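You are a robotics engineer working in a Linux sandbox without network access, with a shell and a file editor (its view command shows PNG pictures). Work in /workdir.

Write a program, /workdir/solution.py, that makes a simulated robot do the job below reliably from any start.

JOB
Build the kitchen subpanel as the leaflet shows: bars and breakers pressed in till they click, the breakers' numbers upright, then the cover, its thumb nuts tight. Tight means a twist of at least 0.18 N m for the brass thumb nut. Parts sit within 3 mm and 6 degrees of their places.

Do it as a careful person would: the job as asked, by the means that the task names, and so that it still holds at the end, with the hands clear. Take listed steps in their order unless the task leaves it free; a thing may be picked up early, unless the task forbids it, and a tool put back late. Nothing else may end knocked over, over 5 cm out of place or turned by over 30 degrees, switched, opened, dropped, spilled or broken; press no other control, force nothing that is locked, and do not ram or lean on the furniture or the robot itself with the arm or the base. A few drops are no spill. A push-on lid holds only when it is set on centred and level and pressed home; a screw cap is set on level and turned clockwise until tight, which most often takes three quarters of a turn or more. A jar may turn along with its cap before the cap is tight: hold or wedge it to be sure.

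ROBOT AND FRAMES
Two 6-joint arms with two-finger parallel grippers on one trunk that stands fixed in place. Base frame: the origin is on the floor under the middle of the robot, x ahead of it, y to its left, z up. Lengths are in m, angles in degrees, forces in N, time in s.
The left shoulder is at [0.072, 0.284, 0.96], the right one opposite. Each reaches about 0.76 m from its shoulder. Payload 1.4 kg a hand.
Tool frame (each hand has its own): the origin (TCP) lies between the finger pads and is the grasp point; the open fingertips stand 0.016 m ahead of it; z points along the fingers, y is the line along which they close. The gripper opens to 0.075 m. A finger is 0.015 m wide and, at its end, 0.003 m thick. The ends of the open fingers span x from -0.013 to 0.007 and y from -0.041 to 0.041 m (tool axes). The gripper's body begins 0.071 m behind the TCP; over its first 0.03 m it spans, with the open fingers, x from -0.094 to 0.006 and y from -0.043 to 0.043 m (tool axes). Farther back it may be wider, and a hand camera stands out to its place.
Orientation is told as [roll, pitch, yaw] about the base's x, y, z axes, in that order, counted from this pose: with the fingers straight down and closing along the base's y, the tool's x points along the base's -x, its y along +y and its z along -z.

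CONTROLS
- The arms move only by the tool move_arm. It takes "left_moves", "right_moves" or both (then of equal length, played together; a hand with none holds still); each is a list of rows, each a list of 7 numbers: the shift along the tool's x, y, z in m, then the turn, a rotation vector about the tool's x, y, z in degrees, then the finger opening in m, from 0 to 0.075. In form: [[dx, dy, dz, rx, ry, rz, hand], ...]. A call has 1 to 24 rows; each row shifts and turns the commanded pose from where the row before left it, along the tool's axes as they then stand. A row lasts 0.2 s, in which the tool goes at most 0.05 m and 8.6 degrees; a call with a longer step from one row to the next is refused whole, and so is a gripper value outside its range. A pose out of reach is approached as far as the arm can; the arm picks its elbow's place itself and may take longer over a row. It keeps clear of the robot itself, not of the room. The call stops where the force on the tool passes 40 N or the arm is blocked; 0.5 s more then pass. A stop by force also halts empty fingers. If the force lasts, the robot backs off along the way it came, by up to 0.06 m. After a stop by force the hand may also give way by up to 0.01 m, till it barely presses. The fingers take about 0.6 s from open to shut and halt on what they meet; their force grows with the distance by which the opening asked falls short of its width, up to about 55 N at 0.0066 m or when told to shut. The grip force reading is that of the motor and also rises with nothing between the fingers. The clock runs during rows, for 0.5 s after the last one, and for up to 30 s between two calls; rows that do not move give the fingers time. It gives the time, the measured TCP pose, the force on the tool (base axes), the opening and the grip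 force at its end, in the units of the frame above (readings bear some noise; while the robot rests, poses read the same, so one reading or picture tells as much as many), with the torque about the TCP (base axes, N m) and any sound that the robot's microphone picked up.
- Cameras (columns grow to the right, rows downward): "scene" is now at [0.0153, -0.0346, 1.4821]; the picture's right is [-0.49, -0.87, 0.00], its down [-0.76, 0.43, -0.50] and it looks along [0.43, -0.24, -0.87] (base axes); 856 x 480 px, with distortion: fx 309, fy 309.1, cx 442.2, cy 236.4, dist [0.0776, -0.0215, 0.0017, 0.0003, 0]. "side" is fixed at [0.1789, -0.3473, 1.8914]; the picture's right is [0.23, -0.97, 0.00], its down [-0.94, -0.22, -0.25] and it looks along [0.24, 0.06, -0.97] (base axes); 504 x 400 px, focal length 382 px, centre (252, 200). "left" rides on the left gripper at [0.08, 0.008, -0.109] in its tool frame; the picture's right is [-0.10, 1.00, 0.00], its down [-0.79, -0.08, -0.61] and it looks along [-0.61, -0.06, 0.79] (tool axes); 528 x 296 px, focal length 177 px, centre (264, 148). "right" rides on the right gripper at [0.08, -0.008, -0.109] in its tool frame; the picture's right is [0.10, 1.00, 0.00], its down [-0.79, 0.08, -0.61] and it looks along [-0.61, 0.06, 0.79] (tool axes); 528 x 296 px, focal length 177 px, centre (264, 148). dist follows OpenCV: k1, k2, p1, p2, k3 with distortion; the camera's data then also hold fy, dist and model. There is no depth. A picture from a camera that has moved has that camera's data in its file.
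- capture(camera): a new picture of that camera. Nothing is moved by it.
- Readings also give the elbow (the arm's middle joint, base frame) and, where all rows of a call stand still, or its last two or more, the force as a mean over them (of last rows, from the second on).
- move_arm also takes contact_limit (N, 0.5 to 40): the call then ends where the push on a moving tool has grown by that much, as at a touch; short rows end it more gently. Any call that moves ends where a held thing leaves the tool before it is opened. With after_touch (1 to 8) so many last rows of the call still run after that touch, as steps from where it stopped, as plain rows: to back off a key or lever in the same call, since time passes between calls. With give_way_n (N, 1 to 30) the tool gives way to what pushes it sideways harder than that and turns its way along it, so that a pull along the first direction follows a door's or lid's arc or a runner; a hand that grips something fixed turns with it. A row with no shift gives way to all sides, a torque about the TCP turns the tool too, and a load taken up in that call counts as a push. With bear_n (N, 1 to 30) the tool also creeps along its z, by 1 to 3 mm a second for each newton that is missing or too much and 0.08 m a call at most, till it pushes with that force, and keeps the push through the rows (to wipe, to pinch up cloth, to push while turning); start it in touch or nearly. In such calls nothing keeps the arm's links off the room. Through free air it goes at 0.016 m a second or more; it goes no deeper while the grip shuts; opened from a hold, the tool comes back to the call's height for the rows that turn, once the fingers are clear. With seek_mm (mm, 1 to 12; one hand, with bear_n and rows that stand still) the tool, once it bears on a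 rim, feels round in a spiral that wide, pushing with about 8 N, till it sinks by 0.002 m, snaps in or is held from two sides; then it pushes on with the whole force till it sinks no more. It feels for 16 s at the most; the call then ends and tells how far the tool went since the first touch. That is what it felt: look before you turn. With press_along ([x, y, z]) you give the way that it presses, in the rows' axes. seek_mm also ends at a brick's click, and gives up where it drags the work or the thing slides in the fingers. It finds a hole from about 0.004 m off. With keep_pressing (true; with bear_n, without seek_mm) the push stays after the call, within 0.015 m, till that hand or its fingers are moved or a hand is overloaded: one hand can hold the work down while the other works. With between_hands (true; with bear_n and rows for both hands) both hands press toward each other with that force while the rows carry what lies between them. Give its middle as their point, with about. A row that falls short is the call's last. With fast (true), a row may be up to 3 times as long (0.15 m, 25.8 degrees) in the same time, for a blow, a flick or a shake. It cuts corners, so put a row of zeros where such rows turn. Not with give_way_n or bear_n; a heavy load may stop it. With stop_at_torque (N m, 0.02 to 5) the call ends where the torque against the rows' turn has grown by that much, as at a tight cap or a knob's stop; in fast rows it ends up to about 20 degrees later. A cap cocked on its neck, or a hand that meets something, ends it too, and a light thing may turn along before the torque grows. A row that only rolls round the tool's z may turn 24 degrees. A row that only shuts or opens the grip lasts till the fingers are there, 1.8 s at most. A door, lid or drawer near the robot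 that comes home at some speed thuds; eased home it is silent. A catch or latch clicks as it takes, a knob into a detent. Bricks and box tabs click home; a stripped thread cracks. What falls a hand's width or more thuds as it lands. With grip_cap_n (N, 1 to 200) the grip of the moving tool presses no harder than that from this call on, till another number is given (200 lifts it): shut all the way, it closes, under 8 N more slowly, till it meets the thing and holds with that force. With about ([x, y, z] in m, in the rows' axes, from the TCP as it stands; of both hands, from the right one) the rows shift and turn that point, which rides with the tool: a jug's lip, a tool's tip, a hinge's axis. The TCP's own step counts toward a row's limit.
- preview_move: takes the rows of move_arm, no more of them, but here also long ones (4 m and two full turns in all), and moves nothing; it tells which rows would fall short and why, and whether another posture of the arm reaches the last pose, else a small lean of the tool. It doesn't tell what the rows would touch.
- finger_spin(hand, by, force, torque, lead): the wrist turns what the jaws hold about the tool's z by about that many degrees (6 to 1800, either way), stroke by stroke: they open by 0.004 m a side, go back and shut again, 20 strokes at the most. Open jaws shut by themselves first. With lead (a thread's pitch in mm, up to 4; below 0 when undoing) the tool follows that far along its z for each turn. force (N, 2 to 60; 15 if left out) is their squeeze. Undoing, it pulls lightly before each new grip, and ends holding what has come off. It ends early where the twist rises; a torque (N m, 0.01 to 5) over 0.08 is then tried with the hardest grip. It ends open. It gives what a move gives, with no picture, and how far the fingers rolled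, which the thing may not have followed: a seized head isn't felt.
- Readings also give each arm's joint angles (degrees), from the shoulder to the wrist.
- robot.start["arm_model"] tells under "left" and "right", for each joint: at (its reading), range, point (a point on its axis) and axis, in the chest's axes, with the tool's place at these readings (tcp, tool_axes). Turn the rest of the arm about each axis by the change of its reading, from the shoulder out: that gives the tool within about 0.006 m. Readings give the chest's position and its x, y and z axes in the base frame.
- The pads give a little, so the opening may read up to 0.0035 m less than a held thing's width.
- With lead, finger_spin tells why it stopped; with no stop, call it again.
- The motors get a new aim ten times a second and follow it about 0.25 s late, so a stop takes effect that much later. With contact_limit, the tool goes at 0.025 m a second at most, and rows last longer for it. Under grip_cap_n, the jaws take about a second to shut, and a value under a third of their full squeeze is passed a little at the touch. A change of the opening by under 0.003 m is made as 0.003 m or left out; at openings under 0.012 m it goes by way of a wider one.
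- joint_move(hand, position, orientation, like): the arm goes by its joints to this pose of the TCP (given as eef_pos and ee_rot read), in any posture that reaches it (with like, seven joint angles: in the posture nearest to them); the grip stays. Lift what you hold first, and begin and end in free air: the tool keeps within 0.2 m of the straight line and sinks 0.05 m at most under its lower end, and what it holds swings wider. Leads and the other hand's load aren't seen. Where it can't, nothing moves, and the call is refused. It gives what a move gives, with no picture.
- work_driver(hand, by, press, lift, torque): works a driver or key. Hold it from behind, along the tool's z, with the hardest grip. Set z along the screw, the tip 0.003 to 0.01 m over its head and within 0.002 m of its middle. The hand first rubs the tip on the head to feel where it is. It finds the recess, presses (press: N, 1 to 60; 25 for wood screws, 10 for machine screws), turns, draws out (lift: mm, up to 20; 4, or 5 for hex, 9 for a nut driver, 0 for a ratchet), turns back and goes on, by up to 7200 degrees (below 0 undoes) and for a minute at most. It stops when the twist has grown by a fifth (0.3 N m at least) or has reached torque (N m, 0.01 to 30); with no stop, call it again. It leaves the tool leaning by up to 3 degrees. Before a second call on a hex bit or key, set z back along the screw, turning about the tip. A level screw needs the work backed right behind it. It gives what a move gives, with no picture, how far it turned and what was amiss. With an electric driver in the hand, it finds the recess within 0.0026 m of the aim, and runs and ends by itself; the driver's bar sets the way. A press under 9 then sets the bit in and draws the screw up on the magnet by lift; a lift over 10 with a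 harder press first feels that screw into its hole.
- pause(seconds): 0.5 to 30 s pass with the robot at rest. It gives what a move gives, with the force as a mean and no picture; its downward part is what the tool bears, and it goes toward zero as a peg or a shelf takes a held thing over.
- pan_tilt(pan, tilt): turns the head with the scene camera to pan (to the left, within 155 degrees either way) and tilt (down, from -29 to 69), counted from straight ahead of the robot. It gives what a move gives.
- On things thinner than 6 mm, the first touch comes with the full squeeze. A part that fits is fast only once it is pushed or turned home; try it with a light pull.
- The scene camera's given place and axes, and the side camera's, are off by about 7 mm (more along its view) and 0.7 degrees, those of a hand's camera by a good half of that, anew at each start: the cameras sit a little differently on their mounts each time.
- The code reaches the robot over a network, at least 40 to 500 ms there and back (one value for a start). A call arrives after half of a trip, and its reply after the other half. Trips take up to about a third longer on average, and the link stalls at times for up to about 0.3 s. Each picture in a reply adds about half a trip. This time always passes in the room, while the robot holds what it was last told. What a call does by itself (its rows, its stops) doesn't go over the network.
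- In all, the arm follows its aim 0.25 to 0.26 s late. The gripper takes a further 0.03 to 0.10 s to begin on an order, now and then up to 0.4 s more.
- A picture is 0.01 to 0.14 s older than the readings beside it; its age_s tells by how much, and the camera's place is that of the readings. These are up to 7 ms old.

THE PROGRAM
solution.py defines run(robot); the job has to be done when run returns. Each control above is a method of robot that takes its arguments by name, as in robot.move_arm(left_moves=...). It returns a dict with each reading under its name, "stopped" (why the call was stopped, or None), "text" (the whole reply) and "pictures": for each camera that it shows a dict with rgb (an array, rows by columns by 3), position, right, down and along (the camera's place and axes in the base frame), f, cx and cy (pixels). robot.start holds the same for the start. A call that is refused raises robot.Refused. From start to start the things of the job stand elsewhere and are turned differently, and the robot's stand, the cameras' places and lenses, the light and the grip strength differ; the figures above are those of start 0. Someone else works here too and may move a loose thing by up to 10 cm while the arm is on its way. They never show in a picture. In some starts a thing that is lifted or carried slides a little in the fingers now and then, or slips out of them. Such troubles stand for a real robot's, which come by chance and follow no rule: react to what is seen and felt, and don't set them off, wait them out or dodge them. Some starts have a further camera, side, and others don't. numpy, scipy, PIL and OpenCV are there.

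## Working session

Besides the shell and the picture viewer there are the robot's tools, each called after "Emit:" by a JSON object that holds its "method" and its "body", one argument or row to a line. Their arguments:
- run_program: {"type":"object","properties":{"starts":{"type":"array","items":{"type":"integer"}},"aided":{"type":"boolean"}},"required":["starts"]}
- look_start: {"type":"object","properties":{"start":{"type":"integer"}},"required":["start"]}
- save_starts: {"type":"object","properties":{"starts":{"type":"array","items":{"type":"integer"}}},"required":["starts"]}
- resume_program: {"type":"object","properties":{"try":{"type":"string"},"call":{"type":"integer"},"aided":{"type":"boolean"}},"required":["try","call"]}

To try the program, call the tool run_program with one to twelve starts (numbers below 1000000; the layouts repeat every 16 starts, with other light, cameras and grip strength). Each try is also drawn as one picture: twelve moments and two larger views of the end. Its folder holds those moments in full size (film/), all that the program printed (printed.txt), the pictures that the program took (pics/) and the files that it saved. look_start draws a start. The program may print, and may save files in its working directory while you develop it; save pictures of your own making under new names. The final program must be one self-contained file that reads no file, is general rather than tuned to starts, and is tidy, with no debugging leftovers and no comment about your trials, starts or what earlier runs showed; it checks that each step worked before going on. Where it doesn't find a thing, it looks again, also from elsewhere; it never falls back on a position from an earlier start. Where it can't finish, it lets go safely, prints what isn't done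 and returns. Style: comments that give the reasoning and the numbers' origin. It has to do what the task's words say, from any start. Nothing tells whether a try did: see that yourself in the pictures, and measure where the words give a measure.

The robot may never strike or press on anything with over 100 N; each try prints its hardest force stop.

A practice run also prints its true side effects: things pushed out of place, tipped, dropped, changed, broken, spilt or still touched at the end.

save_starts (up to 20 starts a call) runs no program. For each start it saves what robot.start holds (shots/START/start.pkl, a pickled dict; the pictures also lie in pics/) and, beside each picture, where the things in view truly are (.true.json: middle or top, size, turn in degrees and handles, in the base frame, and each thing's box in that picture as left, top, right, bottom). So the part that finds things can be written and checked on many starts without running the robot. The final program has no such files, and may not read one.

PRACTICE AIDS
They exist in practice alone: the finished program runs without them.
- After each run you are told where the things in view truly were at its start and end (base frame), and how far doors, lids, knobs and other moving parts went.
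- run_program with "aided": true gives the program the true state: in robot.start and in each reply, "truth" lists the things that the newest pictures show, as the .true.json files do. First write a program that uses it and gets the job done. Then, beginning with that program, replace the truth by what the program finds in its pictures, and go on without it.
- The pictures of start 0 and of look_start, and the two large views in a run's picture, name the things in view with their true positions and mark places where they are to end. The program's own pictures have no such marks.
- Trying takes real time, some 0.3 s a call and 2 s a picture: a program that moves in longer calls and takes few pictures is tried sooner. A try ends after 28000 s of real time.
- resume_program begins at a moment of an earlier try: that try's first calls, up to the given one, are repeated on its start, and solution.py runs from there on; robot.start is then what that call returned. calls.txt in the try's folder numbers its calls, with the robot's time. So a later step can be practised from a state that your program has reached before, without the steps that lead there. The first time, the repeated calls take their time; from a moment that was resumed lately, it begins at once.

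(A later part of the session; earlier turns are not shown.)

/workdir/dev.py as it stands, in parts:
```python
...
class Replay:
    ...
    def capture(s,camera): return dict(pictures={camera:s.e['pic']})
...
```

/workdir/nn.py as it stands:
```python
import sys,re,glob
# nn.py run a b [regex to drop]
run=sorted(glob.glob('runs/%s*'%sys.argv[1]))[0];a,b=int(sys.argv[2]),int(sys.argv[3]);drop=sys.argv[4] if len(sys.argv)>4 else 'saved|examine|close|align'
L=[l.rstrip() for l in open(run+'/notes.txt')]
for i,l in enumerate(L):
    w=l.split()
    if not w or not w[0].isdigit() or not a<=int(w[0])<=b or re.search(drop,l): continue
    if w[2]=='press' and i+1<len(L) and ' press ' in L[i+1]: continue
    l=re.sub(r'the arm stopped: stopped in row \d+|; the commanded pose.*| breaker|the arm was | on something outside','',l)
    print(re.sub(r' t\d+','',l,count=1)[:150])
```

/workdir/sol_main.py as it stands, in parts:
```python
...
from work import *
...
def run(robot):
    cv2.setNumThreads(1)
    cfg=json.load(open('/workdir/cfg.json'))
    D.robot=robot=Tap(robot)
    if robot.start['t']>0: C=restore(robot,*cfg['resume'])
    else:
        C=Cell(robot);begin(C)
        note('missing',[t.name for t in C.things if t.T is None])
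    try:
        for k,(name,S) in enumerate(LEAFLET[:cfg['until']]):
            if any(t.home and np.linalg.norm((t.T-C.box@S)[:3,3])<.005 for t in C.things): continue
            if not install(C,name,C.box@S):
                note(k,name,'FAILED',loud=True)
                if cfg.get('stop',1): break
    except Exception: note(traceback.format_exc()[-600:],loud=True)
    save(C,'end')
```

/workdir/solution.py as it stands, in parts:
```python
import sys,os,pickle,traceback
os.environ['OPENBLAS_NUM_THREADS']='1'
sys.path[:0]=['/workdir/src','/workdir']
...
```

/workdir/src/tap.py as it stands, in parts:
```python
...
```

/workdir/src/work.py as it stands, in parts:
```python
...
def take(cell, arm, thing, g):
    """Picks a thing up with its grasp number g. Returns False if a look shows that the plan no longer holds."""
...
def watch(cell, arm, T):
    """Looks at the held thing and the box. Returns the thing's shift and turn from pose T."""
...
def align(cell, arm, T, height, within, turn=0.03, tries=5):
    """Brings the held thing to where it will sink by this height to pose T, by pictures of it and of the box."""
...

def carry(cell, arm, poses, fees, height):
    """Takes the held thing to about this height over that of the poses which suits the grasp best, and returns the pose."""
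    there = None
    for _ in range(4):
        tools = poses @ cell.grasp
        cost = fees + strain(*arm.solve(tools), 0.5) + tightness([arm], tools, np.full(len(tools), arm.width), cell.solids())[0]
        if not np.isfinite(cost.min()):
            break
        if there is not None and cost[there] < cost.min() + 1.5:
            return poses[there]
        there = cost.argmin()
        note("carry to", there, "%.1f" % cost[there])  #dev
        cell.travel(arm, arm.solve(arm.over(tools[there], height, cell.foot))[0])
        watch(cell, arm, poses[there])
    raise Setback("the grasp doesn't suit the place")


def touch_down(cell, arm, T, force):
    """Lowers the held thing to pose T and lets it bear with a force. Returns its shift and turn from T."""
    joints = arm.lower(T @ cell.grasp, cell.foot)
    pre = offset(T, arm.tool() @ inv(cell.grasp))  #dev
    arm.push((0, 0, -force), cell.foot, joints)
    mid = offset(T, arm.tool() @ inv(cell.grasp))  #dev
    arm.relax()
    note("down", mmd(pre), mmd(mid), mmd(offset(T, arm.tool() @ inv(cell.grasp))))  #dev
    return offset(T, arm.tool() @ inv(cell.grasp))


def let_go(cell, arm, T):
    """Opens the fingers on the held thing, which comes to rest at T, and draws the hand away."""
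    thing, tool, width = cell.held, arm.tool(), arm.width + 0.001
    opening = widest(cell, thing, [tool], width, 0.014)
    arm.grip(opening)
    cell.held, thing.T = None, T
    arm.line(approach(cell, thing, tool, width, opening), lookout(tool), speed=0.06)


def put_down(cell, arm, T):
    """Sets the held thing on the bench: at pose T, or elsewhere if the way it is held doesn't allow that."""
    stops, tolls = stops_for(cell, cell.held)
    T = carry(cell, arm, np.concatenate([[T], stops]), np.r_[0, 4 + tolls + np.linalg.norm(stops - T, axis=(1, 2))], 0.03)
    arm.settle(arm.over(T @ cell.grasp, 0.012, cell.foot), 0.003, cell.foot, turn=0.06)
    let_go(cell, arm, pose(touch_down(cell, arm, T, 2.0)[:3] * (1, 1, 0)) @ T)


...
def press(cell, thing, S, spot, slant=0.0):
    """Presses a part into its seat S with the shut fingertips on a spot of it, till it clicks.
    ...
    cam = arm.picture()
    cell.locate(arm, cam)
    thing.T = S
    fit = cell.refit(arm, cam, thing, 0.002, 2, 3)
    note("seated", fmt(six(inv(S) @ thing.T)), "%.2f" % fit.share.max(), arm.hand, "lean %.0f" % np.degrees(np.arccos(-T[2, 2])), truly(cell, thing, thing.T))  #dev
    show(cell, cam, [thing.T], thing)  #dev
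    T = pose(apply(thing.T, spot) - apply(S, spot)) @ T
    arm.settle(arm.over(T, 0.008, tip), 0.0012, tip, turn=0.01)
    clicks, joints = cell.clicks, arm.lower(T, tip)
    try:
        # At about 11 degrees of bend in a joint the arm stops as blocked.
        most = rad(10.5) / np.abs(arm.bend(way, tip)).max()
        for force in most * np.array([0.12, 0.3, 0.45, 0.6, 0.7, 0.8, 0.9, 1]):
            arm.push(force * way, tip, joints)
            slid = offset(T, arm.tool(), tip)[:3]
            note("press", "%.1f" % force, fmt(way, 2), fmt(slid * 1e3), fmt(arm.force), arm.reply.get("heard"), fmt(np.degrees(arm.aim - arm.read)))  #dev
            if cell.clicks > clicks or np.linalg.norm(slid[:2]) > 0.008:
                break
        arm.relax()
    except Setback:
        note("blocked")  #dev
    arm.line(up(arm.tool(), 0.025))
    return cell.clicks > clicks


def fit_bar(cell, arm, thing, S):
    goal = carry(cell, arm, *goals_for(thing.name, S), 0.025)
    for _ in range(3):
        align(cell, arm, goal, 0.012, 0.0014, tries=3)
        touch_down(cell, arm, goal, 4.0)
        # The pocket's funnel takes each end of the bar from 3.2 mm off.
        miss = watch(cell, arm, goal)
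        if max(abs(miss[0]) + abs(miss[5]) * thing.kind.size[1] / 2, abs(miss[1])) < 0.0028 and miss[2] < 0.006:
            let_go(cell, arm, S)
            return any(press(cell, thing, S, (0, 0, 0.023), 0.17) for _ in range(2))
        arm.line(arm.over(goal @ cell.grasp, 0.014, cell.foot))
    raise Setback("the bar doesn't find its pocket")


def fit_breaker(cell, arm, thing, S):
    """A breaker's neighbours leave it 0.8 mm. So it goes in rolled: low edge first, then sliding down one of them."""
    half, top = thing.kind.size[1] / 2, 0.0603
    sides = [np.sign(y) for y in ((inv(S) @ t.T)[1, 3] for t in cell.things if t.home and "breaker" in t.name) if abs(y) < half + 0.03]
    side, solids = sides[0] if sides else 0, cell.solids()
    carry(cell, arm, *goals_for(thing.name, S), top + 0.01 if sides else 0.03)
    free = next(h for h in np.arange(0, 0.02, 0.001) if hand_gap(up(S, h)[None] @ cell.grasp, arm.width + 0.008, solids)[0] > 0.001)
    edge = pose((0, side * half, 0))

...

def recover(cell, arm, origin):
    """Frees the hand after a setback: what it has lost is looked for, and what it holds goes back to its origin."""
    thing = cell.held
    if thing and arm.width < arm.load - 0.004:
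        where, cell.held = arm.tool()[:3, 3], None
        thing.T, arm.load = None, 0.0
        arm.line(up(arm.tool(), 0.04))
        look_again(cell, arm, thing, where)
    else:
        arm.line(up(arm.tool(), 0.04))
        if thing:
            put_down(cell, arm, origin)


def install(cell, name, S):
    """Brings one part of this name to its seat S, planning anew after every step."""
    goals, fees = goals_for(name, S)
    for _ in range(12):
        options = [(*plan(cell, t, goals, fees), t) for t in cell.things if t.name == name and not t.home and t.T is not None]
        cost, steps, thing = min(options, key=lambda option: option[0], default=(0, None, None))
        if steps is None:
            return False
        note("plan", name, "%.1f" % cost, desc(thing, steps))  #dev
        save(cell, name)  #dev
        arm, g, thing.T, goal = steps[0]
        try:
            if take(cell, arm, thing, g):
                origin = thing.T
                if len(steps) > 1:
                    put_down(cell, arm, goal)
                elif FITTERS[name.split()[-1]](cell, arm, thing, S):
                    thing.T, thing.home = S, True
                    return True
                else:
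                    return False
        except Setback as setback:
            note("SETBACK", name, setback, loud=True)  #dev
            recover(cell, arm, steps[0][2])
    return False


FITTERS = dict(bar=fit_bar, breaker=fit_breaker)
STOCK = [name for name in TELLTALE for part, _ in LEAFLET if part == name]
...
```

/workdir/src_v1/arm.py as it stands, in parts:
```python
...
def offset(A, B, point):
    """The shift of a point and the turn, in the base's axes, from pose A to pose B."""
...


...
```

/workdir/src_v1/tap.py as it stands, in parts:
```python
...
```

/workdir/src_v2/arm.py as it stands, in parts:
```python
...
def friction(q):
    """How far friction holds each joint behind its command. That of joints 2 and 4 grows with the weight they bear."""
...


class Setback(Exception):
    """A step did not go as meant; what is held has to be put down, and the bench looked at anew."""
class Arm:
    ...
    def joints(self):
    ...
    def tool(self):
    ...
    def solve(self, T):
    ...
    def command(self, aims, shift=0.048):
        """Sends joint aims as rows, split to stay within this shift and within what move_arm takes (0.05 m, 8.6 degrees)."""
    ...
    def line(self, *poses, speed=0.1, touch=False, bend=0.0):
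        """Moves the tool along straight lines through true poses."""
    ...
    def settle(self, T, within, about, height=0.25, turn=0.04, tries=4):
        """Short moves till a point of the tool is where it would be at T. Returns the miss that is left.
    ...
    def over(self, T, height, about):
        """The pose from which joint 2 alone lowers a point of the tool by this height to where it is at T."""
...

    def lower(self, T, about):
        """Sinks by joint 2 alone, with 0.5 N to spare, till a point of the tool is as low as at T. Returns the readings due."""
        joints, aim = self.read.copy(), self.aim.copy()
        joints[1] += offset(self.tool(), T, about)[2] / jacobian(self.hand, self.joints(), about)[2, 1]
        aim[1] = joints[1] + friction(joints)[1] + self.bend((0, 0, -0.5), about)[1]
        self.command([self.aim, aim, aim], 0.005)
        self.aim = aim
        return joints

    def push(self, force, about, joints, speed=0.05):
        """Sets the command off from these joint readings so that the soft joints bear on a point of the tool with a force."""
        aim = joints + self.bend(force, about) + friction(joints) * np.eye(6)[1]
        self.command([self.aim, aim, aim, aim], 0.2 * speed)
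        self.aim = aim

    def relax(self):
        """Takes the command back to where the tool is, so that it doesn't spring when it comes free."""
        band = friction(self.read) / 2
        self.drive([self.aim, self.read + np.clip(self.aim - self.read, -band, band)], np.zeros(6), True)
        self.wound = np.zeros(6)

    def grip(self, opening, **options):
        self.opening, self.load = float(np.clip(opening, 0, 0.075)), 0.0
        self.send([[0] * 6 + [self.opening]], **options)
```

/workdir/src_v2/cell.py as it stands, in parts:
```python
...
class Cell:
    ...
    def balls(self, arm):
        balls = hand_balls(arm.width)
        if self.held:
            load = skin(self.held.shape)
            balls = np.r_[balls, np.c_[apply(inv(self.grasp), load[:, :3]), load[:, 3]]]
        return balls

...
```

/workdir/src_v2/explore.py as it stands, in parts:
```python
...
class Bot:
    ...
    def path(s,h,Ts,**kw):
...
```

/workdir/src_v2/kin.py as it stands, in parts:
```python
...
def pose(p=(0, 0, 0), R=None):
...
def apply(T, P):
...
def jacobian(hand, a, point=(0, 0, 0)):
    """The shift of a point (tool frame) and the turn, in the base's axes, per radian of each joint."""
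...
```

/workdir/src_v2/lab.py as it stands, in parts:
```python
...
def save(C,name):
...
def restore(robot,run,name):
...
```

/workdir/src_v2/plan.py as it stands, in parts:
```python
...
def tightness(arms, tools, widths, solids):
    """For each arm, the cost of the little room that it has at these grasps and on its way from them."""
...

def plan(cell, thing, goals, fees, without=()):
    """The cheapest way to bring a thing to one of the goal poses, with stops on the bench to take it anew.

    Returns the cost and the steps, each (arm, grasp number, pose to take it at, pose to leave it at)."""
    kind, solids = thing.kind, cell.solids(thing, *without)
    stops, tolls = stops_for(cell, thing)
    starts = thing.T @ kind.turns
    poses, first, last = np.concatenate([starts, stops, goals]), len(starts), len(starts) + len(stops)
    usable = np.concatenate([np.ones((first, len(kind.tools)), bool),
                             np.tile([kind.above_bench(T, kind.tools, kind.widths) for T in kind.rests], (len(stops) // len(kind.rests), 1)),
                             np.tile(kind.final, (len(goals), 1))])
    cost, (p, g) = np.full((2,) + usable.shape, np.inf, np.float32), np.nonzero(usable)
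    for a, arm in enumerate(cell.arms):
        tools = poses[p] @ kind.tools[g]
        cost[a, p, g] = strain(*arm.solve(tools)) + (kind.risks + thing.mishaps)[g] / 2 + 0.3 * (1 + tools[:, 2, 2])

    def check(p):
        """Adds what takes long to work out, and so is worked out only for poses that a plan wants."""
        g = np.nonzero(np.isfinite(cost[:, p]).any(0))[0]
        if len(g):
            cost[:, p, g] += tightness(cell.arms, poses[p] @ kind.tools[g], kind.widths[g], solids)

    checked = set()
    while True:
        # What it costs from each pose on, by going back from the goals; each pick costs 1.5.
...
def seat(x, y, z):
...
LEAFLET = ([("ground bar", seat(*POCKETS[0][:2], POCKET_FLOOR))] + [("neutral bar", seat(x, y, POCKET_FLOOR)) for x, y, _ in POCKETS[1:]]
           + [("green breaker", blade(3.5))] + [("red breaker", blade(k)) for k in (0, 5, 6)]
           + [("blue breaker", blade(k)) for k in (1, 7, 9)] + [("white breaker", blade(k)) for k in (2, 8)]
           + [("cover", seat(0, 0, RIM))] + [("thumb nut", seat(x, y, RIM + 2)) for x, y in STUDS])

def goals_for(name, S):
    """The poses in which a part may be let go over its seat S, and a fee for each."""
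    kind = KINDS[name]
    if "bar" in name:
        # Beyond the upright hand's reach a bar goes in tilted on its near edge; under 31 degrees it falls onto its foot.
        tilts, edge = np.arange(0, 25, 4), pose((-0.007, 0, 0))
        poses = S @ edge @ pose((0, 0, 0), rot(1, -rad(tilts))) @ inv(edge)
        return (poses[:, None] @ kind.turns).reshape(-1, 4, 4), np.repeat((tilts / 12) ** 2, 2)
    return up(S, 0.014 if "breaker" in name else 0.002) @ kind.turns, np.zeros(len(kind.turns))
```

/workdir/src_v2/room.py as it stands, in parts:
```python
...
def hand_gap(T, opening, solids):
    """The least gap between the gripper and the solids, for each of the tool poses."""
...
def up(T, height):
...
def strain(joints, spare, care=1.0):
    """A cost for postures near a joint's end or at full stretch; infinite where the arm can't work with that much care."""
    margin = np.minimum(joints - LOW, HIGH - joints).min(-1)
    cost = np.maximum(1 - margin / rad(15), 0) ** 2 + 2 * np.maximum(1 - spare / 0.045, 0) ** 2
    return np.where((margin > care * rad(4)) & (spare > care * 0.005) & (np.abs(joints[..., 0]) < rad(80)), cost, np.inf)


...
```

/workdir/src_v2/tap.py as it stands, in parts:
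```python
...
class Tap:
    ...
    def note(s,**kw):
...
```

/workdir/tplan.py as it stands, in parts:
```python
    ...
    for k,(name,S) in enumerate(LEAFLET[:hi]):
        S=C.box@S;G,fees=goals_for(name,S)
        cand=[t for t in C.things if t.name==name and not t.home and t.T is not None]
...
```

```bash
cd /workdir && python - <<'E'
p='src/arm.py';s=open(p).read()
a=s.index('    def lower(self');b=s.index('    def relax(self')
s=s[:a]+'''    def lower(self, T, about):
        """Sinks by joint 2 alone till a point of the tool is as low as at T, or bears on something. Returns the readings due.

        It isn't known how much of its friction band the command has yet to cross, so no step is longer than the way left."""
        lever, band, arm_moves = jacobian(self.hand, self.joints(), about)[2, 1], friction(self.read)[1], False
        for _ in range(5):
            left, aim = offset(self.tool(), T, about)[2] / lever, self.aim.copy()
            if left < rad(0.1):
                break
            aim[1] += left
            self.command([self.aim, aim, aim], 0.006)
            share = 1 - offset(self.tool(), T, about)[2] / lever / left
            stuck, arm_moves = arm_moves and share < 0.4, arm_moves or share * left > rad(0.15)
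            if arm_moves:
                aim[1] = self.read[1] + band if share > 0.6 else max(aim[1], self.read[1] + band)
            self.aim = aim
            if stuck or aim[1] > self.read[1] + 3 * band:
                break
        return self.read + np.eye(6)[1] * offset(self.tool(), T, about)[2] / lever

    def push(self, forces, about, joints, speed=0.05):
        """Sets the command off from these joint readings so that a point of the tool bears with each of the forces in turn."""
        aims = list(joints + self.bend(np.atleast_2d(forces), about) + friction(joints) * np.eye(6)[1])
        self.command([self.aim] + aims + aims[-1:] * 2, 0.2 * speed)
        self.aim = aims[-1]

'''+s[b:]
open(p,'w').write(s)

p='src/room.py';s=open(p).read()
s=s.replace("+ 2 * np.maximum(1 - spare / 0.045, 0) ** 2\n","+ 2 * np.maximum(1 - spare / 0.045, 0) ** 2 + 8 * np.maximum(1 - spare / 0.016, 0) ** 2\n")
open(p,'w').write(s)

p='src/plan.py';s=open(p).read()
s=s.replace('''def plan(cell, thing, goals, fees, without=()):''','''def plan(cell, thing, goals, fees, entry, without=()):''')
s=s.replace('''    def check(p):''','''        fit = p >= last
        cost[a, p[fit], g[fit]] += strain(*arm.solve(entry @ tools[fit]), 0.5) / 2

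    def check(p):''').replace("tools[:, 2, 2])\n\n        fit = p","tools[:, 2, 2])\n        fit = p")
a=s.index('def goals_for(')
s=s[:a]+'''def neighbours(cell, S, width):
    """The sides (1 left, -1 right) on which a breaker of this width has a fitted one next to its seat."""
    offsets = [(inv(S) @ t.T)[1, 3] for t in cell.things if t.home and "breaker" in t.name]
    return [np.sign(y) for y in offsets if abs(y) < width / 2 + 0.03]


def rolled(S, side, depth, roll, gap=0.0):
    """A breaker rolled towards one side: its low edge so deep under that neighbour's top, its face so far from it."""
    edge = pose((0, side * 0.0123, 0))
    return S @ pose((0, side * (0.0008 - gap - depth * np.tan(rad(roll))), 0.0603 - depth)) @ edge @ pose(R=rot(0, -side * rad(roll))) @ inv(edge)


def goals_for(cell, name, S):
    """The poses in which a part may be let go over its seat S, a fee for each, and the move back to where it comes from."""
    kind = KINDS[name]
    if "bar" in name:
        # Beyond the upright hand's reach a bar goes in tilted on its near edge; under 31 degrees it falls onto its foot.
        tilts, edge = np.arange(0, 25, 4), pose((-0.007, 0, 0))
        poses = S @ pose(np.outer(tilts > 0, (-0.001, 0, 0))) @ edge @ pose(R=rot(1, -rad(tilts))) @ inv(edge)
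        return (poses[:, None] @ kind.turns).reshape(-1, 4, 4), np.repeat((tilts / 12) ** 2, 2), pose((0, 0, 0.012))
    if "breaker" in name:
        sides, goal = neighbours(cell, S, kind.size[1]), up(S, 0.014)
        return goal[None], np.zeros(1), (rolled(S, sides[0], -0.012, 7) if len(sides) == 2 else up(S, 0.05)) @ inv(goal)
    return up(S, 0.002) @ kind.turns, np.zeros(len(kind.turns)), pose((0, 0, 0.025))
'''
open(p,'w').write(s)

p='src/work.py';s=open(p).read()
s=s.replace("    cell.held, thing.T = None, T\n","    cell.held, thing.T, thing.sure = None, T, False\n")
s=s.replace("def carry(cell, arm, poses, fees, height):","def carry(cell, arm, poses, fees, entry, height):")
s=s.replace("        cost = fees + strain(*arm.solve(tools), 0.5) + tightness([arm], tools, np.full(len(tools), arm.width), cell.solids())[0]\n",
"        cost = fees + strain(*arm.solve(tools), 0.5) + strain(*arm.solve(entry @ tools), 0.3) / 2\n        cost += tightness([arm], tools, np.full(len(tools), arm.width), cell.solids())[0]\n")
s=s.replace("np.linalg.norm(stops - T, axis=(1, 2))], 0.03)","np.linalg.norm(stops - T, axis=(1, 2))], np.eye(4), 0.03)")
s=s.replace("goals_for(thing.name, S)","goals_for(cell, thing.name, S)")
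s=s.replace("    goals, fees = goals_for(name, S)\n","    goals = goals_for(cell, name, S)\n").replace("plan(cell, t, goals, fees)","plan(cell, t, *goals)")
a=s.index('    clicks, joints = cell.clicks, arm.lower(T, tip)');b=s.index('        arm.relax()\n    except Setback')
s=s[:a]+'''    clicks, joints = cell.clicks, arm.lower(T, tip)
    # The line of the push is uncertain by some millimetres, so it sweeps across the foot's narrow side.
    narrow = thing.kind.size[:2].argmin()
    ways = way + np.outer((0, -0.5, -1, 0, 0.5, 1, 0), S[:3, narrow]) * min(0.3 * thing.kind.size[narrow] / spot[2], 0.18)
    # At about 11 degrees of bend in a joint the arm stops as blocked.
    most = ways * rad(10.5) / np.abs(arm.bend(ways, tip)).max(1, keepdims=True)
    try:
        for share in (0.15, 0.35, 0.5, 0.65, 0.8, 0.9, 1, 1.1):
            arm.push(share * (most if share > 0.4 else most[0]), tip, joints)
            slid = offset(T, arm.tool(), tip)[:3]
            note("press", "%.1f" % (share * -most[0, 2]), fmt(way, 2), fmt(slid * 1e3), fmt(arm.force), arm.reply.get("heard"), fmt(np.degrees(arm.aim - arm.read)))  #dev
            if cell.clicks > clicks or np.linalg.norm(slid[:2]) > 0.009:
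                break
'''+s[b:]
a=s.index('def fit_breaker(');b=s.index('def recover(')
s=s[:a]+'''def slip_between(cell, arm, S, side):
    """Two neighbours leave a breaker 0.8 mm a side. So it goes in rolled: low edge first, then sliding down one of them."""
    low, toward = apply(inv(cell.grasp), (0, side * 0.0123, 0)), side * S[:3, 1]
    for _ in range(4):
        start = rolled(S, side, 0.004, 7, 0.004)
        align(cell, arm, start, 0.017, 0.0015, 0.04, 3)
        arm.lower(start @ cell.grasp, low)
        note("edge down", fmt(six(inv(start) @ arm.tool() @ inv(cell.grasp))))  #dev
        if offset(start @ cell.grasp, arm.tool(), low)[2] < 0.0035:
            arm.line(rolled(S, side, 0.006, 7) @ cell.grasp, speed=0.01, touch=True, bend=arm.bend(2 * toward - (0, 0, 0.5), low))
            note("edge across", fmt(six(inv(rolled(S, side, 0.006, 7)) @ arm.tool() @ inv(cell.grasp))))  #dev
            arm.line(*[rolled(S, side, *step) @ cell.grasp for step in ((0.009, 2.5), (0.02, 2), (0.028, 1))], speed=0.02, touch=True,
                     bend=arm.bend(toward - (0, 0, 1), low))
            note("between", mmd(offset(rolled(S, side, 0.028, 1), arm.tool() @ inv(cell.grasp))))  #dev
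            if offset(rolled(S, side, 0.028, 1) @ cell.grasp, arm.tool(), low)[2] < 0.007:
                return
        arm.line(arm.over(start @ cell.grasp, 0.02, low), speed=0.05)
    raise Setback("the breaker doesn't get between its neighbours")


def fit_breaker(cell, arm, thing, S):
    sides = neighbours(cell, S, thing.kind.size[1])
    carry(cell, arm, *goals_for(cell, thing.name, S), 0.06 if sides else 0.03)
    if len(sides) == 2:
        slip_between(cell, arm, S, sides[0])
    elif sides:
        beside = S @ pose((0, -0.007 * sides[0], 0.025)) @ cell.grasp
        arm.line(up(beside, 0.047))
        arm.settle(up(beside, 0.047), 0.003, cell.foot, tries=2)
        arm.line(beside, speed=0.05)
    # Over a neighbour the fingers can't go all the way down: from there the breaker slides.
    solids = cell.solids()
    end = next(up(S, h) for h in np.arange(0, 0.03, 0.001) if hand_gap(up(S, h)[None] @ cell.grasp, arm.width + 0.008, solids)[0] > 0.001)
    for _ in range(3):
        align(cell, arm, end, 0.008 if sides else 0.022, 0.0015, 0.02, 3)
        touch_down(cell, arm, end, 2.0)
        # The tray's funnel takes the breaker from 3.2 mm off.
        miss = watch(cell, arm, end)
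        if np.abs(miss[:2]).max() < 0.0026 and miss[2] < 0.005:
            let_go(cell, arm, S)
            return any(press(cell, thing, S, (0.003, 0, 0.0603)) for _ in range(2))
    raise Setback("the breaker doesn't find its place")


def fit_cover(cell, arm, thing, S):
    carry(cell, arm, *goals_for(cell, thing.name, S), 0.045)
    top = up(S, 0.016)
    for _ in range(4):
        align(cell, arm, top, 0.012, 0.001, 0.12, 6)
        touch_down(cell, arm, up(S, 0.011), 2.0)
        miss = watch(cell, arm, S)
        save(cell, "cover down")  #dev
        arm.line(S @ cell.grasp, speed=0.02, touch=True, bend=arm.bend((0, 0, -2), cell.foot))
        miss = watch(cell, arm, S)
        if miss[2] < 0.005:
            let_go(cell, arm, S)
            return True
        arm.line(arm.over(top @ cell.grasp, 0.015, cell.foot))
    return False


'''+s[b:]
s=s.replace("breaker=fit_breaker)","breaker=fit_breaker, cover=fit_cover)")
open(p,'w').write(s)
s=open('tplan.py').read()
s=s.replace("G,fees=goals_for(name,S)","G=goals_for(C,name,S)").replace("G,fees","*G");open('tplan.py','w').write(s)
E
python tplan.py 12:13 0 1 2 3 4 5 6 7 8 9 10 11 12 13 14; echo '{"resume":["027_start12",1053],"until":13}' > cfg.json; cp runs/027_start12/c/1053.cell /tmp/x.cell
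```

```text
0 0s 0 ['NONE cover U at [-24 325] r0.49 free inf']
1 0s 1 ['cover 1.6 U[510 319]-lx35/35-U tilt0']
2 0s 1 ['cover 1.6 U[521 322]-lx35/35-U tilt0']
3 0s 0 ['NONE cover U at [-95 333] r0.40 free inf']
4 0s 1 ['cover 1.7 U[588 222]-lx50/50-U tilt0']
5 0s 1 ['cover 1.6 U[553 293]-lx35/35-U tilt0']
6 0s 1 ['cover 1.6 U[574 307]-lx35/35-U tilt0']
7 0s 1 ['cover 1.5 U[463 417]-lx15/15-U tilt0']
8 0s 1 ['cover 10.1 U[590 248]-lx50/50-U tilt0']
9 0s 1 ['cover 1.5 U[552 535]-lx20/20-U tilt0']
10 0s 1 ['cover 2.0 U[606 225]-lx50/50-U tilt0']
11 0s 1 ['cover 1.7 U[542 288]-lx45/45-U tilt0']
12 0s 1 ['cover 1.6 U[498 311]-lx40/40-U tilt0']
13 0s 1 ['cover 1.5 U[478 423]-lx15/15-U tilt0']
14 0s 1 ['cover 2.1 U[536 339]-lx50/50-U tilt0']
```

Emit:
{"method": "resume_program", "body": {
  "try": "027_start12",
  "call": 1053,
  "aided": true
}}

```text
start 12: the program ran to its end; ended at 1386 s after 11 calls; force stops 0; side effects: subpanel cover is still touched; picture: runs/028_start12/film.png
truly, at the start (base frame, m): grey subpanel cover middle [0.493, 0.314, 0.74], turned 1.0 degrees; red breaker middle [0.501, -0.294, 0.742], turned -111.0 degrees; blue breaker middle [0.383, -0.263, 0.764], turned -91.0 degrees; white breaker middle [0.489, -0.21, 0.742], turned -164.0 degrees; wide green breaker middle [0.685, -0.214, 0.755], turned 123.0 degrees; red breaker middle [0.38, -0.22, 0.764], turned -92.0 degrees; red breaker middle [0.311, -0.377, 0.742], turned -176.0 degrees; blue breaker middle [0.486, -0.414, 0.742], turned 26.0 degrees; white breaker middle [0.632, -0.44, 0.742], turned -54.0 degrees; blue breaker middle [0.384, -0.339, 0.742], turned -24.0 degrees; short neutral bar middle [0.391, 0.161, 0.737], turned 167.0 degrees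; short neutral bar middle [0.412, -0.004, 0.742], turned -108.0 degrees; long brass ground bar middle [0.345, -0.021, 0.737], turned 64.0 degrees; brass thumb nut middle [0.364, 0.065, 0.738], turned -123.0 degrees; brass thumb nut middle [0.335, -0.168, 0.738], turned 171.0 degrees; brass thumb nut middle [0.318, 0.141, 0.738], turned 97.0 degrees
truly, at the end (base frame, m): grey subpanel cover middle [0.471, 0.316, 0.789], turned 2.0 degrees; red breaker middle [0.392, -0.106, 0.752], turned -61.0 degrees; blue breaker middle [0.383, -0.263, 0.764], turned -91.0 degrees; white breaker middle [0.489, -0.21, 0.742], turned -164.0 degrees; wide green breaker middle [0.55, 0.025, 0.779], turned -90.0 degrees; red breaker middle [0.55, 0.114, 0.779], turned -91.0 degrees; red breaker middle [0.55, -0.013, 0.78], turned -90.0 degrees; blue breaker middle [0.486, -0.414, 0.742], turned 26.0 degrees; white breaker middle [0.632, -0.44, 0.742], turned -54.0 degrees; blue breaker middle [0.384, -0.339, 0.742], turned -24.0 degrees; short neutral bar middle [0.482, -0.058, 0.766], turned 90.0 degrees; short neutral bar middle [0.482, 0.058, 0.766], turned -90.0 degrees; long brass ground bar middle [0.618, 0.0, 0.766], turned -90.0 degrees; brass thumb nut middle [0.364, 0.065, 0.738], turned -123.0 degrees; brass thumb nut middle [0.335, -0.168, 0.738], turned 171.0 degrees; brass thumb nut middle [0.318, 0.141, 0.738], turned 97.0 degrees
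1063 t1384 SETBACK cover no clear way for the arm
1064 t1386 0.03)
  File "/workdir/src/work.py", line 118, in carry
    cell.travel(arm, arm.solve(arm.over(tools[there], height, cell.foot))[0])
    ~~~~~~~~~~~^^^^^^^^^^^^^^^^^^^^^^^^^^^^^^^^^^^^^^^^^^^^^^^^^^^^^^^^^^^^^^
  File "/workdir/src/cell.py", line 67, in travel
    self.park(self.arms[1 - self.arms.index(arm)])
    ~~~~~~~~~^^^^^^^^^^^^^^^^^^^^^^^^^^^^^^^^^^^^^
  File "/workdir/src/cell.py", line 62, in park
    self.travel(arm, goal)
    ~~~~~~~~~~~^^^^^^^^^^^
  File "/workdir/src/cell.py", line 71, in travel
    raise Setback("no clear way for the arm")
arm.Setback: no clear way for the arm
```

```bash
cd /workdir && python - <<'E'
p='src/cell.py';s=open(p).read()
s=s.replace("        if self.held:\n            load","        if self.held and arm.load:\n            load")
open(p,'w').write(s)
s=open('sol_main.py').read()
s=s.replace("for k,(name,S) in enumerate(LEAFLET[:cfg['until']]):\n","for k in cfg['seats']:\n            name,S=LEAFLET[k]\n")
open('sol_main.py','w').write(s)
E
cp sol_main.py solution.py; echo '{"seats":[12]}' > cfg.json
```

```text
(no output)
```

Emit:
{"method": "run_program", "body": {
  "starts": [1,14],
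  "aided": true
}}

```text
start 1: the program ran to its end; ended at 142 s after 67 calls; force stops 0; side effects: none; picture: runs/029_start1/film.png
truly, at the start (base frame, m): grey subpanel cover middle [0.517, 0.306, 0.74], turned 0.0 degrees; red breaker middle [0.501, -0.222, 0.742], turned 66.0 degrees; blue breaker middle [0.47, -0.399, 0.742], turned -66.0 degrees; white breaker middle [0.616, -0.375, 0.742], turned 147.0 degrees; wide green breaker middle [0.716, -0.079, 0.755], turned -20.0 degrees; red breaker middle [0.321, -0.164, 0.742], turned -18.0 degrees; red breaker middle [0.391, -0.27, 0.742], turned 93.0 degrees; blue breaker middle [0.38, -0.335, 0.764], turned -88.0 degrees; white breaker middle [0.355, -0.399, 0.742], turned -54.0 degrees; blue breaker middle [0.669, -0.238, 0.742], turned -77.0 degrees; short neutral bar middle [0.351, 0.073, 0.737], turned -62.0 degrees; short neutral bar middle [0.425, -0.002, 0.737], turned 92.0 degrees; long brass ground bar middle [0.416, 0.106, 0.737], turned 82.0 degrees; brass thumb nut middle [0.32, 0.188, 0.738], turned -46.0 degrees; brass thumb nut middle [0.379, -0.026, 0.738], turned 85.0 degrees; brass thumb nut middle [0.418, -0.167, 0.738], turned -94.0 degrees
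truly, at the end (base frame, m): grey subpanel cover middle [0.551, 0.001, 0.802], turned -90.0 degrees; red breaker middle [0.501, -0.222, 0.742], turned 66.0 degrees; blue breaker middle [0.47, -0.399, 0.742], turned -66.0 degrees; white breaker middle [0.616, -0.375, 0.742], turned 147.0 degrees; wide green breaker middle [0.716, -0.079, 0.755], turned -20.0 degrees; red breaker middle [0.321, -0.164, 0.742], turned -18.0 degrees; red breaker middle [0.391, -0.27, 0.742], turned 93.0 degrees; blue breaker middle [0.38, -0.335, 0.764], turned -88.0 degrees; white breaker middle [0.355, -0.399, 0.742], turned -54.0 degrees; blue breaker middle [0.669, -0.238, 0.742], turned -77.0 degrees; short neutral bar middle [0.351, 0.073, 0.737], turned -62.0 degrees; short neutral bar middle [0.425, -0.002, 0.737], turned 92.0 degrees; long brass ground bar middle [0.416, 0.106, 0.737], turned 82.0 degrees; brass thumb nut middle [0.32, 0.188, 0.738], turned -46.0 degrees; brass thumb nut middle [0.379, -0.026, 0.738], turned 85.0 degrees; brass thumb nut middle [0.418, -0.167, 0.738], turned -94.0 degrees

start 14: the program ran to its end; ended at 216 s after 137 calls; force stops 0; side effects: none; picture: runs/029_start14/film.png
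truly, at the start (base frame, m): grey subpanel cover middle [0.535, 0.357, 0.74], turned -1.0 degrees; red breaker middle [0.58, -0.203, 0.742], turned -164.0 degrees; blue breaker middle [0.367, -0.354, 0.742], turned 178.0 degrees; white breaker middle [0.433, -0.363, 0.764], turned -38.0 degrees; wide green breaker middle [0.697, -0.216, 0.755], turned 125.0 degrees; red breaker middle [0.466, -0.255, 0.742], turned 155.0 degrees; red breaker middle [0.646, -0.34, 0.742], turned -114.0 degrees; blue breaker middle [0.369, -0.207, 0.742], turned -7.0 degrees; white breaker middle [0.39, 0.026, 0.742], turned -60.0 degrees; blue breaker middle [0.517, -0.365, 0.742], turned 176.0 degrees; short neutral bar middle [0.426, 0.206, 0.737], turned 171.0 degrees; short neutral bar middle [0.47, 0.072, 0.742], turned -89.0 degrees; long brass ground bar middle [0.469, -0.047, 0.737], turned -72.0 degrees; brass thumb nut middle [0.434, 0.142, 0.738], turned -166.0 degrees; brass thumb nut middle [0.388, 0.084, 0.738], turned 29.0 degrees; brass thumb nut middle [0.46, -0.156, 0.738], turned 64.0 degrees
truly, at the end (base frame, m): grey subpanel cover middle [0.601, 0.05, 0.802], turned -90.0 degrees; red breaker middle [0.58, -0.203, 0.742], turned -164.0 degrees; blue breaker middle [0.367, -0.354, 0.742], turned 178.0 degrees; white breaker middle [0.433, -0.363, 0.764], turned -38.0 degrees; wide green breaker middle [0.697, -0.216, 0.755], turned 125.0 degrees; red breaker middle [0.466, -0.255, 0.742], turned 155.0 degrees; red breaker middle [0.646, -0.34, 0.742], turned -114.0 degrees; blue breaker middle [0.369, -0.207, 0.742], turned -7.0 degrees; white breaker middle [0.39, 0.026, 0.742], turned -60.0 degrees; blue breaker middle [0.517, -0.365, 0.742], turned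 176.0 degrees; short neutral bar middle [0.426, 0.206, 0.737], turned 171.0 degrees; short neutral bar middle [0.47, 0.072, 0.742], turned -89.0 degrees; long brass ground bar middle [0.469, -0.047, 0.737], turned -72.0 degrees; brass thumb nut middle [0.434, 0.142, 0.738], turned -166.0 degrees; brass thumb nut middle [0.388, 0.084, 0.738], turned 29.0 degrees; brass thumb nut middle [0.46, -0.156, 0.738], turned 64.0 degrees
```

```bash
cd /workdir; python nn.py 029_start1/ 0 200 'examine|close|carry to' 2>/dev/null | cut -c1-140 || true; for r in 029_start1 029_start14; do echo $r; grep -vE 'examine|close|carry to' runs/$r/notes.txt | cut -c1-135; done
```

```text
029_start1
36 t90 missing []
36 t90 plan cover 1.7 U[512 318]-lx40/40-U
36 t90 saved cover
44 t112 gripped [0.6 -0.9 1.1 0.2 -0.2 0.0] w 11.9 of 11.0, open 31 [0 0 24]
47 t118 watch [4.8 6.3 32.7 1.0 -3.4 0.7] held 0.94 [-0.2 0.0 0.2 0.1 0.6 -0.2]  659 0.59 T[-0.3 1.9 1.6]
53 t125 watch [-2.4 2.5 -6.1 0.2 0.4 0.6] held 0.94 [-0.2 0.0 0.1 0.1 0.6 -0.2]  706 0.52 T[-0.3 1.9 2.4]
57 t129 watch [0.1 0.6 0.3 -0.1 -0.2 -0.0] held 0.95 [-0.2 0.0 0.1 0.1 0.6 -0.2]  675 0.58 T[-0.7 1.7 1.9]
62 t136 down [1.2 -0.4 -1.4 -0.2 0.2 0.0] [0.9 0.0 -4.3 0.1 0.5 0.0] [2.1 -0.7 -2.9 -0.0 0.5 0.0]
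63 t136 watch [2.0 -1.4 8.4 -0.1 0.7 0.0] held 0.94 [-0.2 0.0 0.1 0.0 0.6 -0.2]  578 0.48 T[-1.2 2.4 1.9]
63 t136 saved cover down
65 t138 watch [1.4 -0.9 0.8 0.2 0.2 0.0] held 0.94 [-0.2 0.0 0.1 0.0 0.6 -0.2]  564 0.42 T[-0.5 2.0 1.5]
67 t142 saved end
029_start14
41 t100 missing []
41 t100 plan cover 1.7 U[536 338]-lx50/50-U
41 t100 saved cover
50 t125 plan cover 1.7 U[536 342]-lx50/50-U
50 t125 saved cover
53 t128 replan [3.4 -19.7 0.0 0.0 0.0 1.4] 0.0
53 t128 plan cover 1.7 U[556 344]-lx50/50-U
53 t128 saved cover
64 t139 gripped [-2.0 0.9 1.3 -0.5 0.2 0.1] w 11.9 of 11.0, open 31 [0 0 24]
67 t145 watch [0.6 24.3 33.9 -1.7 -1.8 1.1] held 0.85 [-9.7 0.3 15.0 -0.1 2.6 -0.1] slid 684 0.52 T[-1.2 19.0 1.4]
73 t151 watch [-0.4 -0.2 -3.9 0.1 0.4 -0.2] held 0.81 [-0.0 0.0 -0.0 -0.0 0.0 0.0]  550 0.45 T[-2.4 19.8 2.1]
78 t156 watch [-0.4 -0.4 -4.1 0.2 0.4 -0.2] held 0.81 [-0.0 0.0 -0.1 -0.0 0.0 0.0]  540 0.44 T[-2.4 19.0 2.3]
83 t161 watch [-3.0 1.2 -9.0 0.4 1.2 0.2] held 0.82 [-0.0 0.0 -0.1 -0.0 0.0 0.1]  554 0.42 T[-1.9 19.5 2.3]
88 t165 watch [0.1 0.1 1.3 -0.2 0.1 0.3] held 0.80 [-0.1 0.0 -0.0 -0.1 0.0 0.1]  551 0.49 T[-2.0 18.5 1.9]
93 t172 down [1.4 -0.4 1.7 -0.1 0.4 0.5] [3.0 -0.8 1.5 -0.0 0.5 0.4] [4.2 -0.7 2.2 -0.0 0.2 0.5]
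94 t172 watch [4.2 -0.8 13.2 -0.1 0.2 0.6] held 0.83 [-0.0 0.0 -0.1 0.0 0.1 0.1]  578 0.31 T[-2.1 18.4 3.0]
94 t172 saved cover down
96 t174 watch [4.8 -1.3 12.6 -0.1 -0.2 0.3] held 0.80 [0.0 0.1 -0.2 -0.3 -0.1 0.3]  567 0.32 T[-1.7 18.9 3.7]
102 t180 watch [-1.8 0.2 3.2 -0.1 -0.0 0.2] held 0.80 [0.0 0.0 -0.1 -0.3 -0.1 0.3]  517 0.54 T[-2.0 19.4 2.1]
107 t185 watch [0.1 -0.7 -2.6 0.1 0.1 -0.2] held 0.81 [0.0 0.0 -0.1 -0.3 -0.1 0.3]  552 0.45 T[-1.9 19.3 1.8]
112 t190 watch [-1.9 1.4 -7.7 0.8 0.8 -0.1] held 0.82 [-0.0 -0.0 -0.1 -0.3 -0.1 0.3]  547 0.43 T[-2.1 19.4 1.9]
117 t194 watch [1.7 -0.2 4.0 0.1 -0.6 -0.0] held 0.78 [-0.1 -0.0 -0.1 -0.3 -0.1 0.3]  509 0.53 T[-2.5 18.8 2.2]
122 t199 watch [0.4 -1.1 5.5 -0.3 -0.2 0.4] held 0.81 [0.0 0.0 -0.1 -0.3 -0.1 0.3]  509 0.54 T[-2.2 18.7 1.7]
127 t204 watch [-0.3 -0.5 -1.0 -0.1 -0.5 0.4] held 0.81 [-0.0 -0.0 -0.1 -0.3 -0.1 0.3]  535 0.49 T[-2.4 19.1 2.2]
132 t211 down [-1.1 -0.3 1.6 0.0 -0.4 0.1] [-1.4 -0.7 -3.2 0.2 0.1 -0.0] [-0.5 -1.1 -2.4 0.1 0.1 -0.0]
133 t211 watch [-0.6 -1.2 8.6 0.1 0.1 -0.0] held 0.82 [0.0 0.1 -0.2 -0.3 -0.1 0.3]  577 0.33 T[-1.3 18.9 3.6]
133 t211 saved cover down
135 t213 watch [2.1 -4.4 -2.0 0.1 0.6 -0.2] held 0.75 [-0.2 0.0 0.1 -0.3 0.1 0.5]  705 0.40 T[-3.1 21.1 3.2]
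137 t216 saved end
```

```bash
cd /workdir && cat > sol_nut.py <<'E'
import sys,os,pickle,traceback
os.environ['OPENBLAS_NUM_THREADS']='1'
sys.path[:0]=['/workdir/src','/workdir']
from work import *
import work
from tap import Tap
def tn(C,S):
    D.robot.capture(camera='scene')
    t=min([t for t in D.robot.truth if 'nut' in t['name']],key=lambda t:np.linalg.norm(np.array(t['centre'])-S[:3,3]))
    return {k:t[k] for k in t if k in('centre','yaw','tilt')}
def fit_nut(cell,arm,thing,S):
    top=up(S,.014)
    goal=carry(cell,arm,top@thing.kind.turns,np.zeros(24),pose((0,0,.02)),0.02)
    align(cell,arm,goal,0.008,0.0008,0.03,5)
    save(cell,'over')
    touch_down(cell,arm,up(goal,-.003),2.0)
    watch(cell,arm,goal);note(tn(cell,S))
    arm.line(up(goal,-.012)@cell.grasp,speed=.02,touch=True,bend=arm.bend((0,0,-1),cell.foot))
    watch(cell,arm,goal);note(tn(cell,S));arm.relax()
    save(cell,'on')
    arm.load=0
    for by in (90,180,360,720,720,1440,1440):
        r=cell.robot.finger_spin(hand=arm.hand,by=by,force=15,torque=0.25,lead=1.0);arm.take(r)
        note(by,r['text'][:60].replace('\n',' '),'...',r['text'][-420:].replace('\n',' '),tn(cell,S),fmt(six(inv(goal)@arm.tool()@inv(cell.grasp))))
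    return True
work.FITTERS['nut']=fit_nut
def run(robot):
    cv2.setNumThreads(1)
    D.robot=robot=Tap(robot)
    C=restore(robot,'029_start1',67)
    for t in C.things:
        if 'nut' in t.name: t.mishaps=50*(1+t.kind.tools[:,2,2])
    try:
        name,S=LEAFLET[15];install(C,name,C.box@S)
    except Exception: note(traceback.format_exc()[-600:],loud=True)
    save(C,'end')
E
cp sol_nut.py solution.py
```

```text
(no output)
```

Emit:
{"method": "resume_program", "body": {
  "try": "029_start1",
  "call": 67,
  "aided": true
}}

```text
start 1: the program ran to its end; ended at 370 s after 68 calls; force stops 0; side effects: subpanel case is still touched; picture: runs/030_start1/film.png
truly, at the start (base frame, m): grey subpanel cover middle [0.517, 0.306, 0.74], turned 0.0 degrees; red breaker middle [0.501, -0.222, 0.742], turned 66.0 degrees; blue breaker middle [0.47, -0.399, 0.742], turned -66.0 degrees; white breaker middle [0.616, -0.375, 0.742], turned 147.0 degrees; wide green breaker middle [0.716, -0.079, 0.755], turned -20.0 degrees; red breaker middle [0.321, -0.164, 0.742], turned -18.0 degrees; red breaker middle [0.391, -0.27, 0.742], turned 93.0 degrees; blue breaker middle [0.38, -0.335, 0.764], turned -88.0 degrees; white breaker middle [0.355, -0.399, 0.742], turned -54.0 degrees; blue breaker middle [0.669, -0.238, 0.742], turned -77.0 degrees; short neutral bar middle [0.351, 0.073, 0.737], turned -62.0 degrees; short neutral bar middle [0.425, -0.002, 0.737], turned 92.0 degrees; long brass ground bar middle [0.416, 0.106, 0.737], turned 82.0 degrees; brass thumb nut middle [0.32, 0.188, 0.738], turned -46.0 degrees; brass thumb nut middle [0.379, -0.026, 0.738], turned 85.0 degrees; brass thumb nut middle [0.418, -0.167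, 0.738], turned -94.0 degrees
truly, at the end (base frame, m): grey subpanel cover middle [0.551, 0.001, 0.802], turned -90.0 degrees; red breaker middle [0.501, -0.222, 0.742], turned 66.0 degrees; blue breaker middle [0.47, -0.399, 0.742], turned -66.0 degrees; white breaker middle [0.616, -0.375, 0.742], turned 147.0 degrees; wide green breaker middle [0.716, -0.079, 0.755], turned -20.0 degrees; red breaker middle [0.321, -0.164, 0.742], turned -18.0 degrees; red breaker middle [0.391, -0.27, 0.742], turned 93.0 degrees; blue breaker middle [0.38, -0.335, 0.764], turned -88.0 degrees; white breaker middle [0.355, -0.399, 0.742], turned -54.0 degrees; blue breaker middle [0.669, -0.238, 0.742], turned -77.0 degrees; short neutral bar middle [0.351, 0.073, 0.737], turned -62.0 degrees; short neutral bar middle [0.425, -0.002, 0.737], turned 92.0 degrees; long brass ground bar middle [0.416, 0.106, 0.737], turned 82.0 degrees; brass thumb nut middle [0.32, 0.188, 0.738], turned -46.0 degrees; brass thumb nut middle [0.469, 0.169, 0.737], turned -116.0 degrees; brass thumb nut middle [0.418, -0.167, 0.738], turned -94.0 degrees
```

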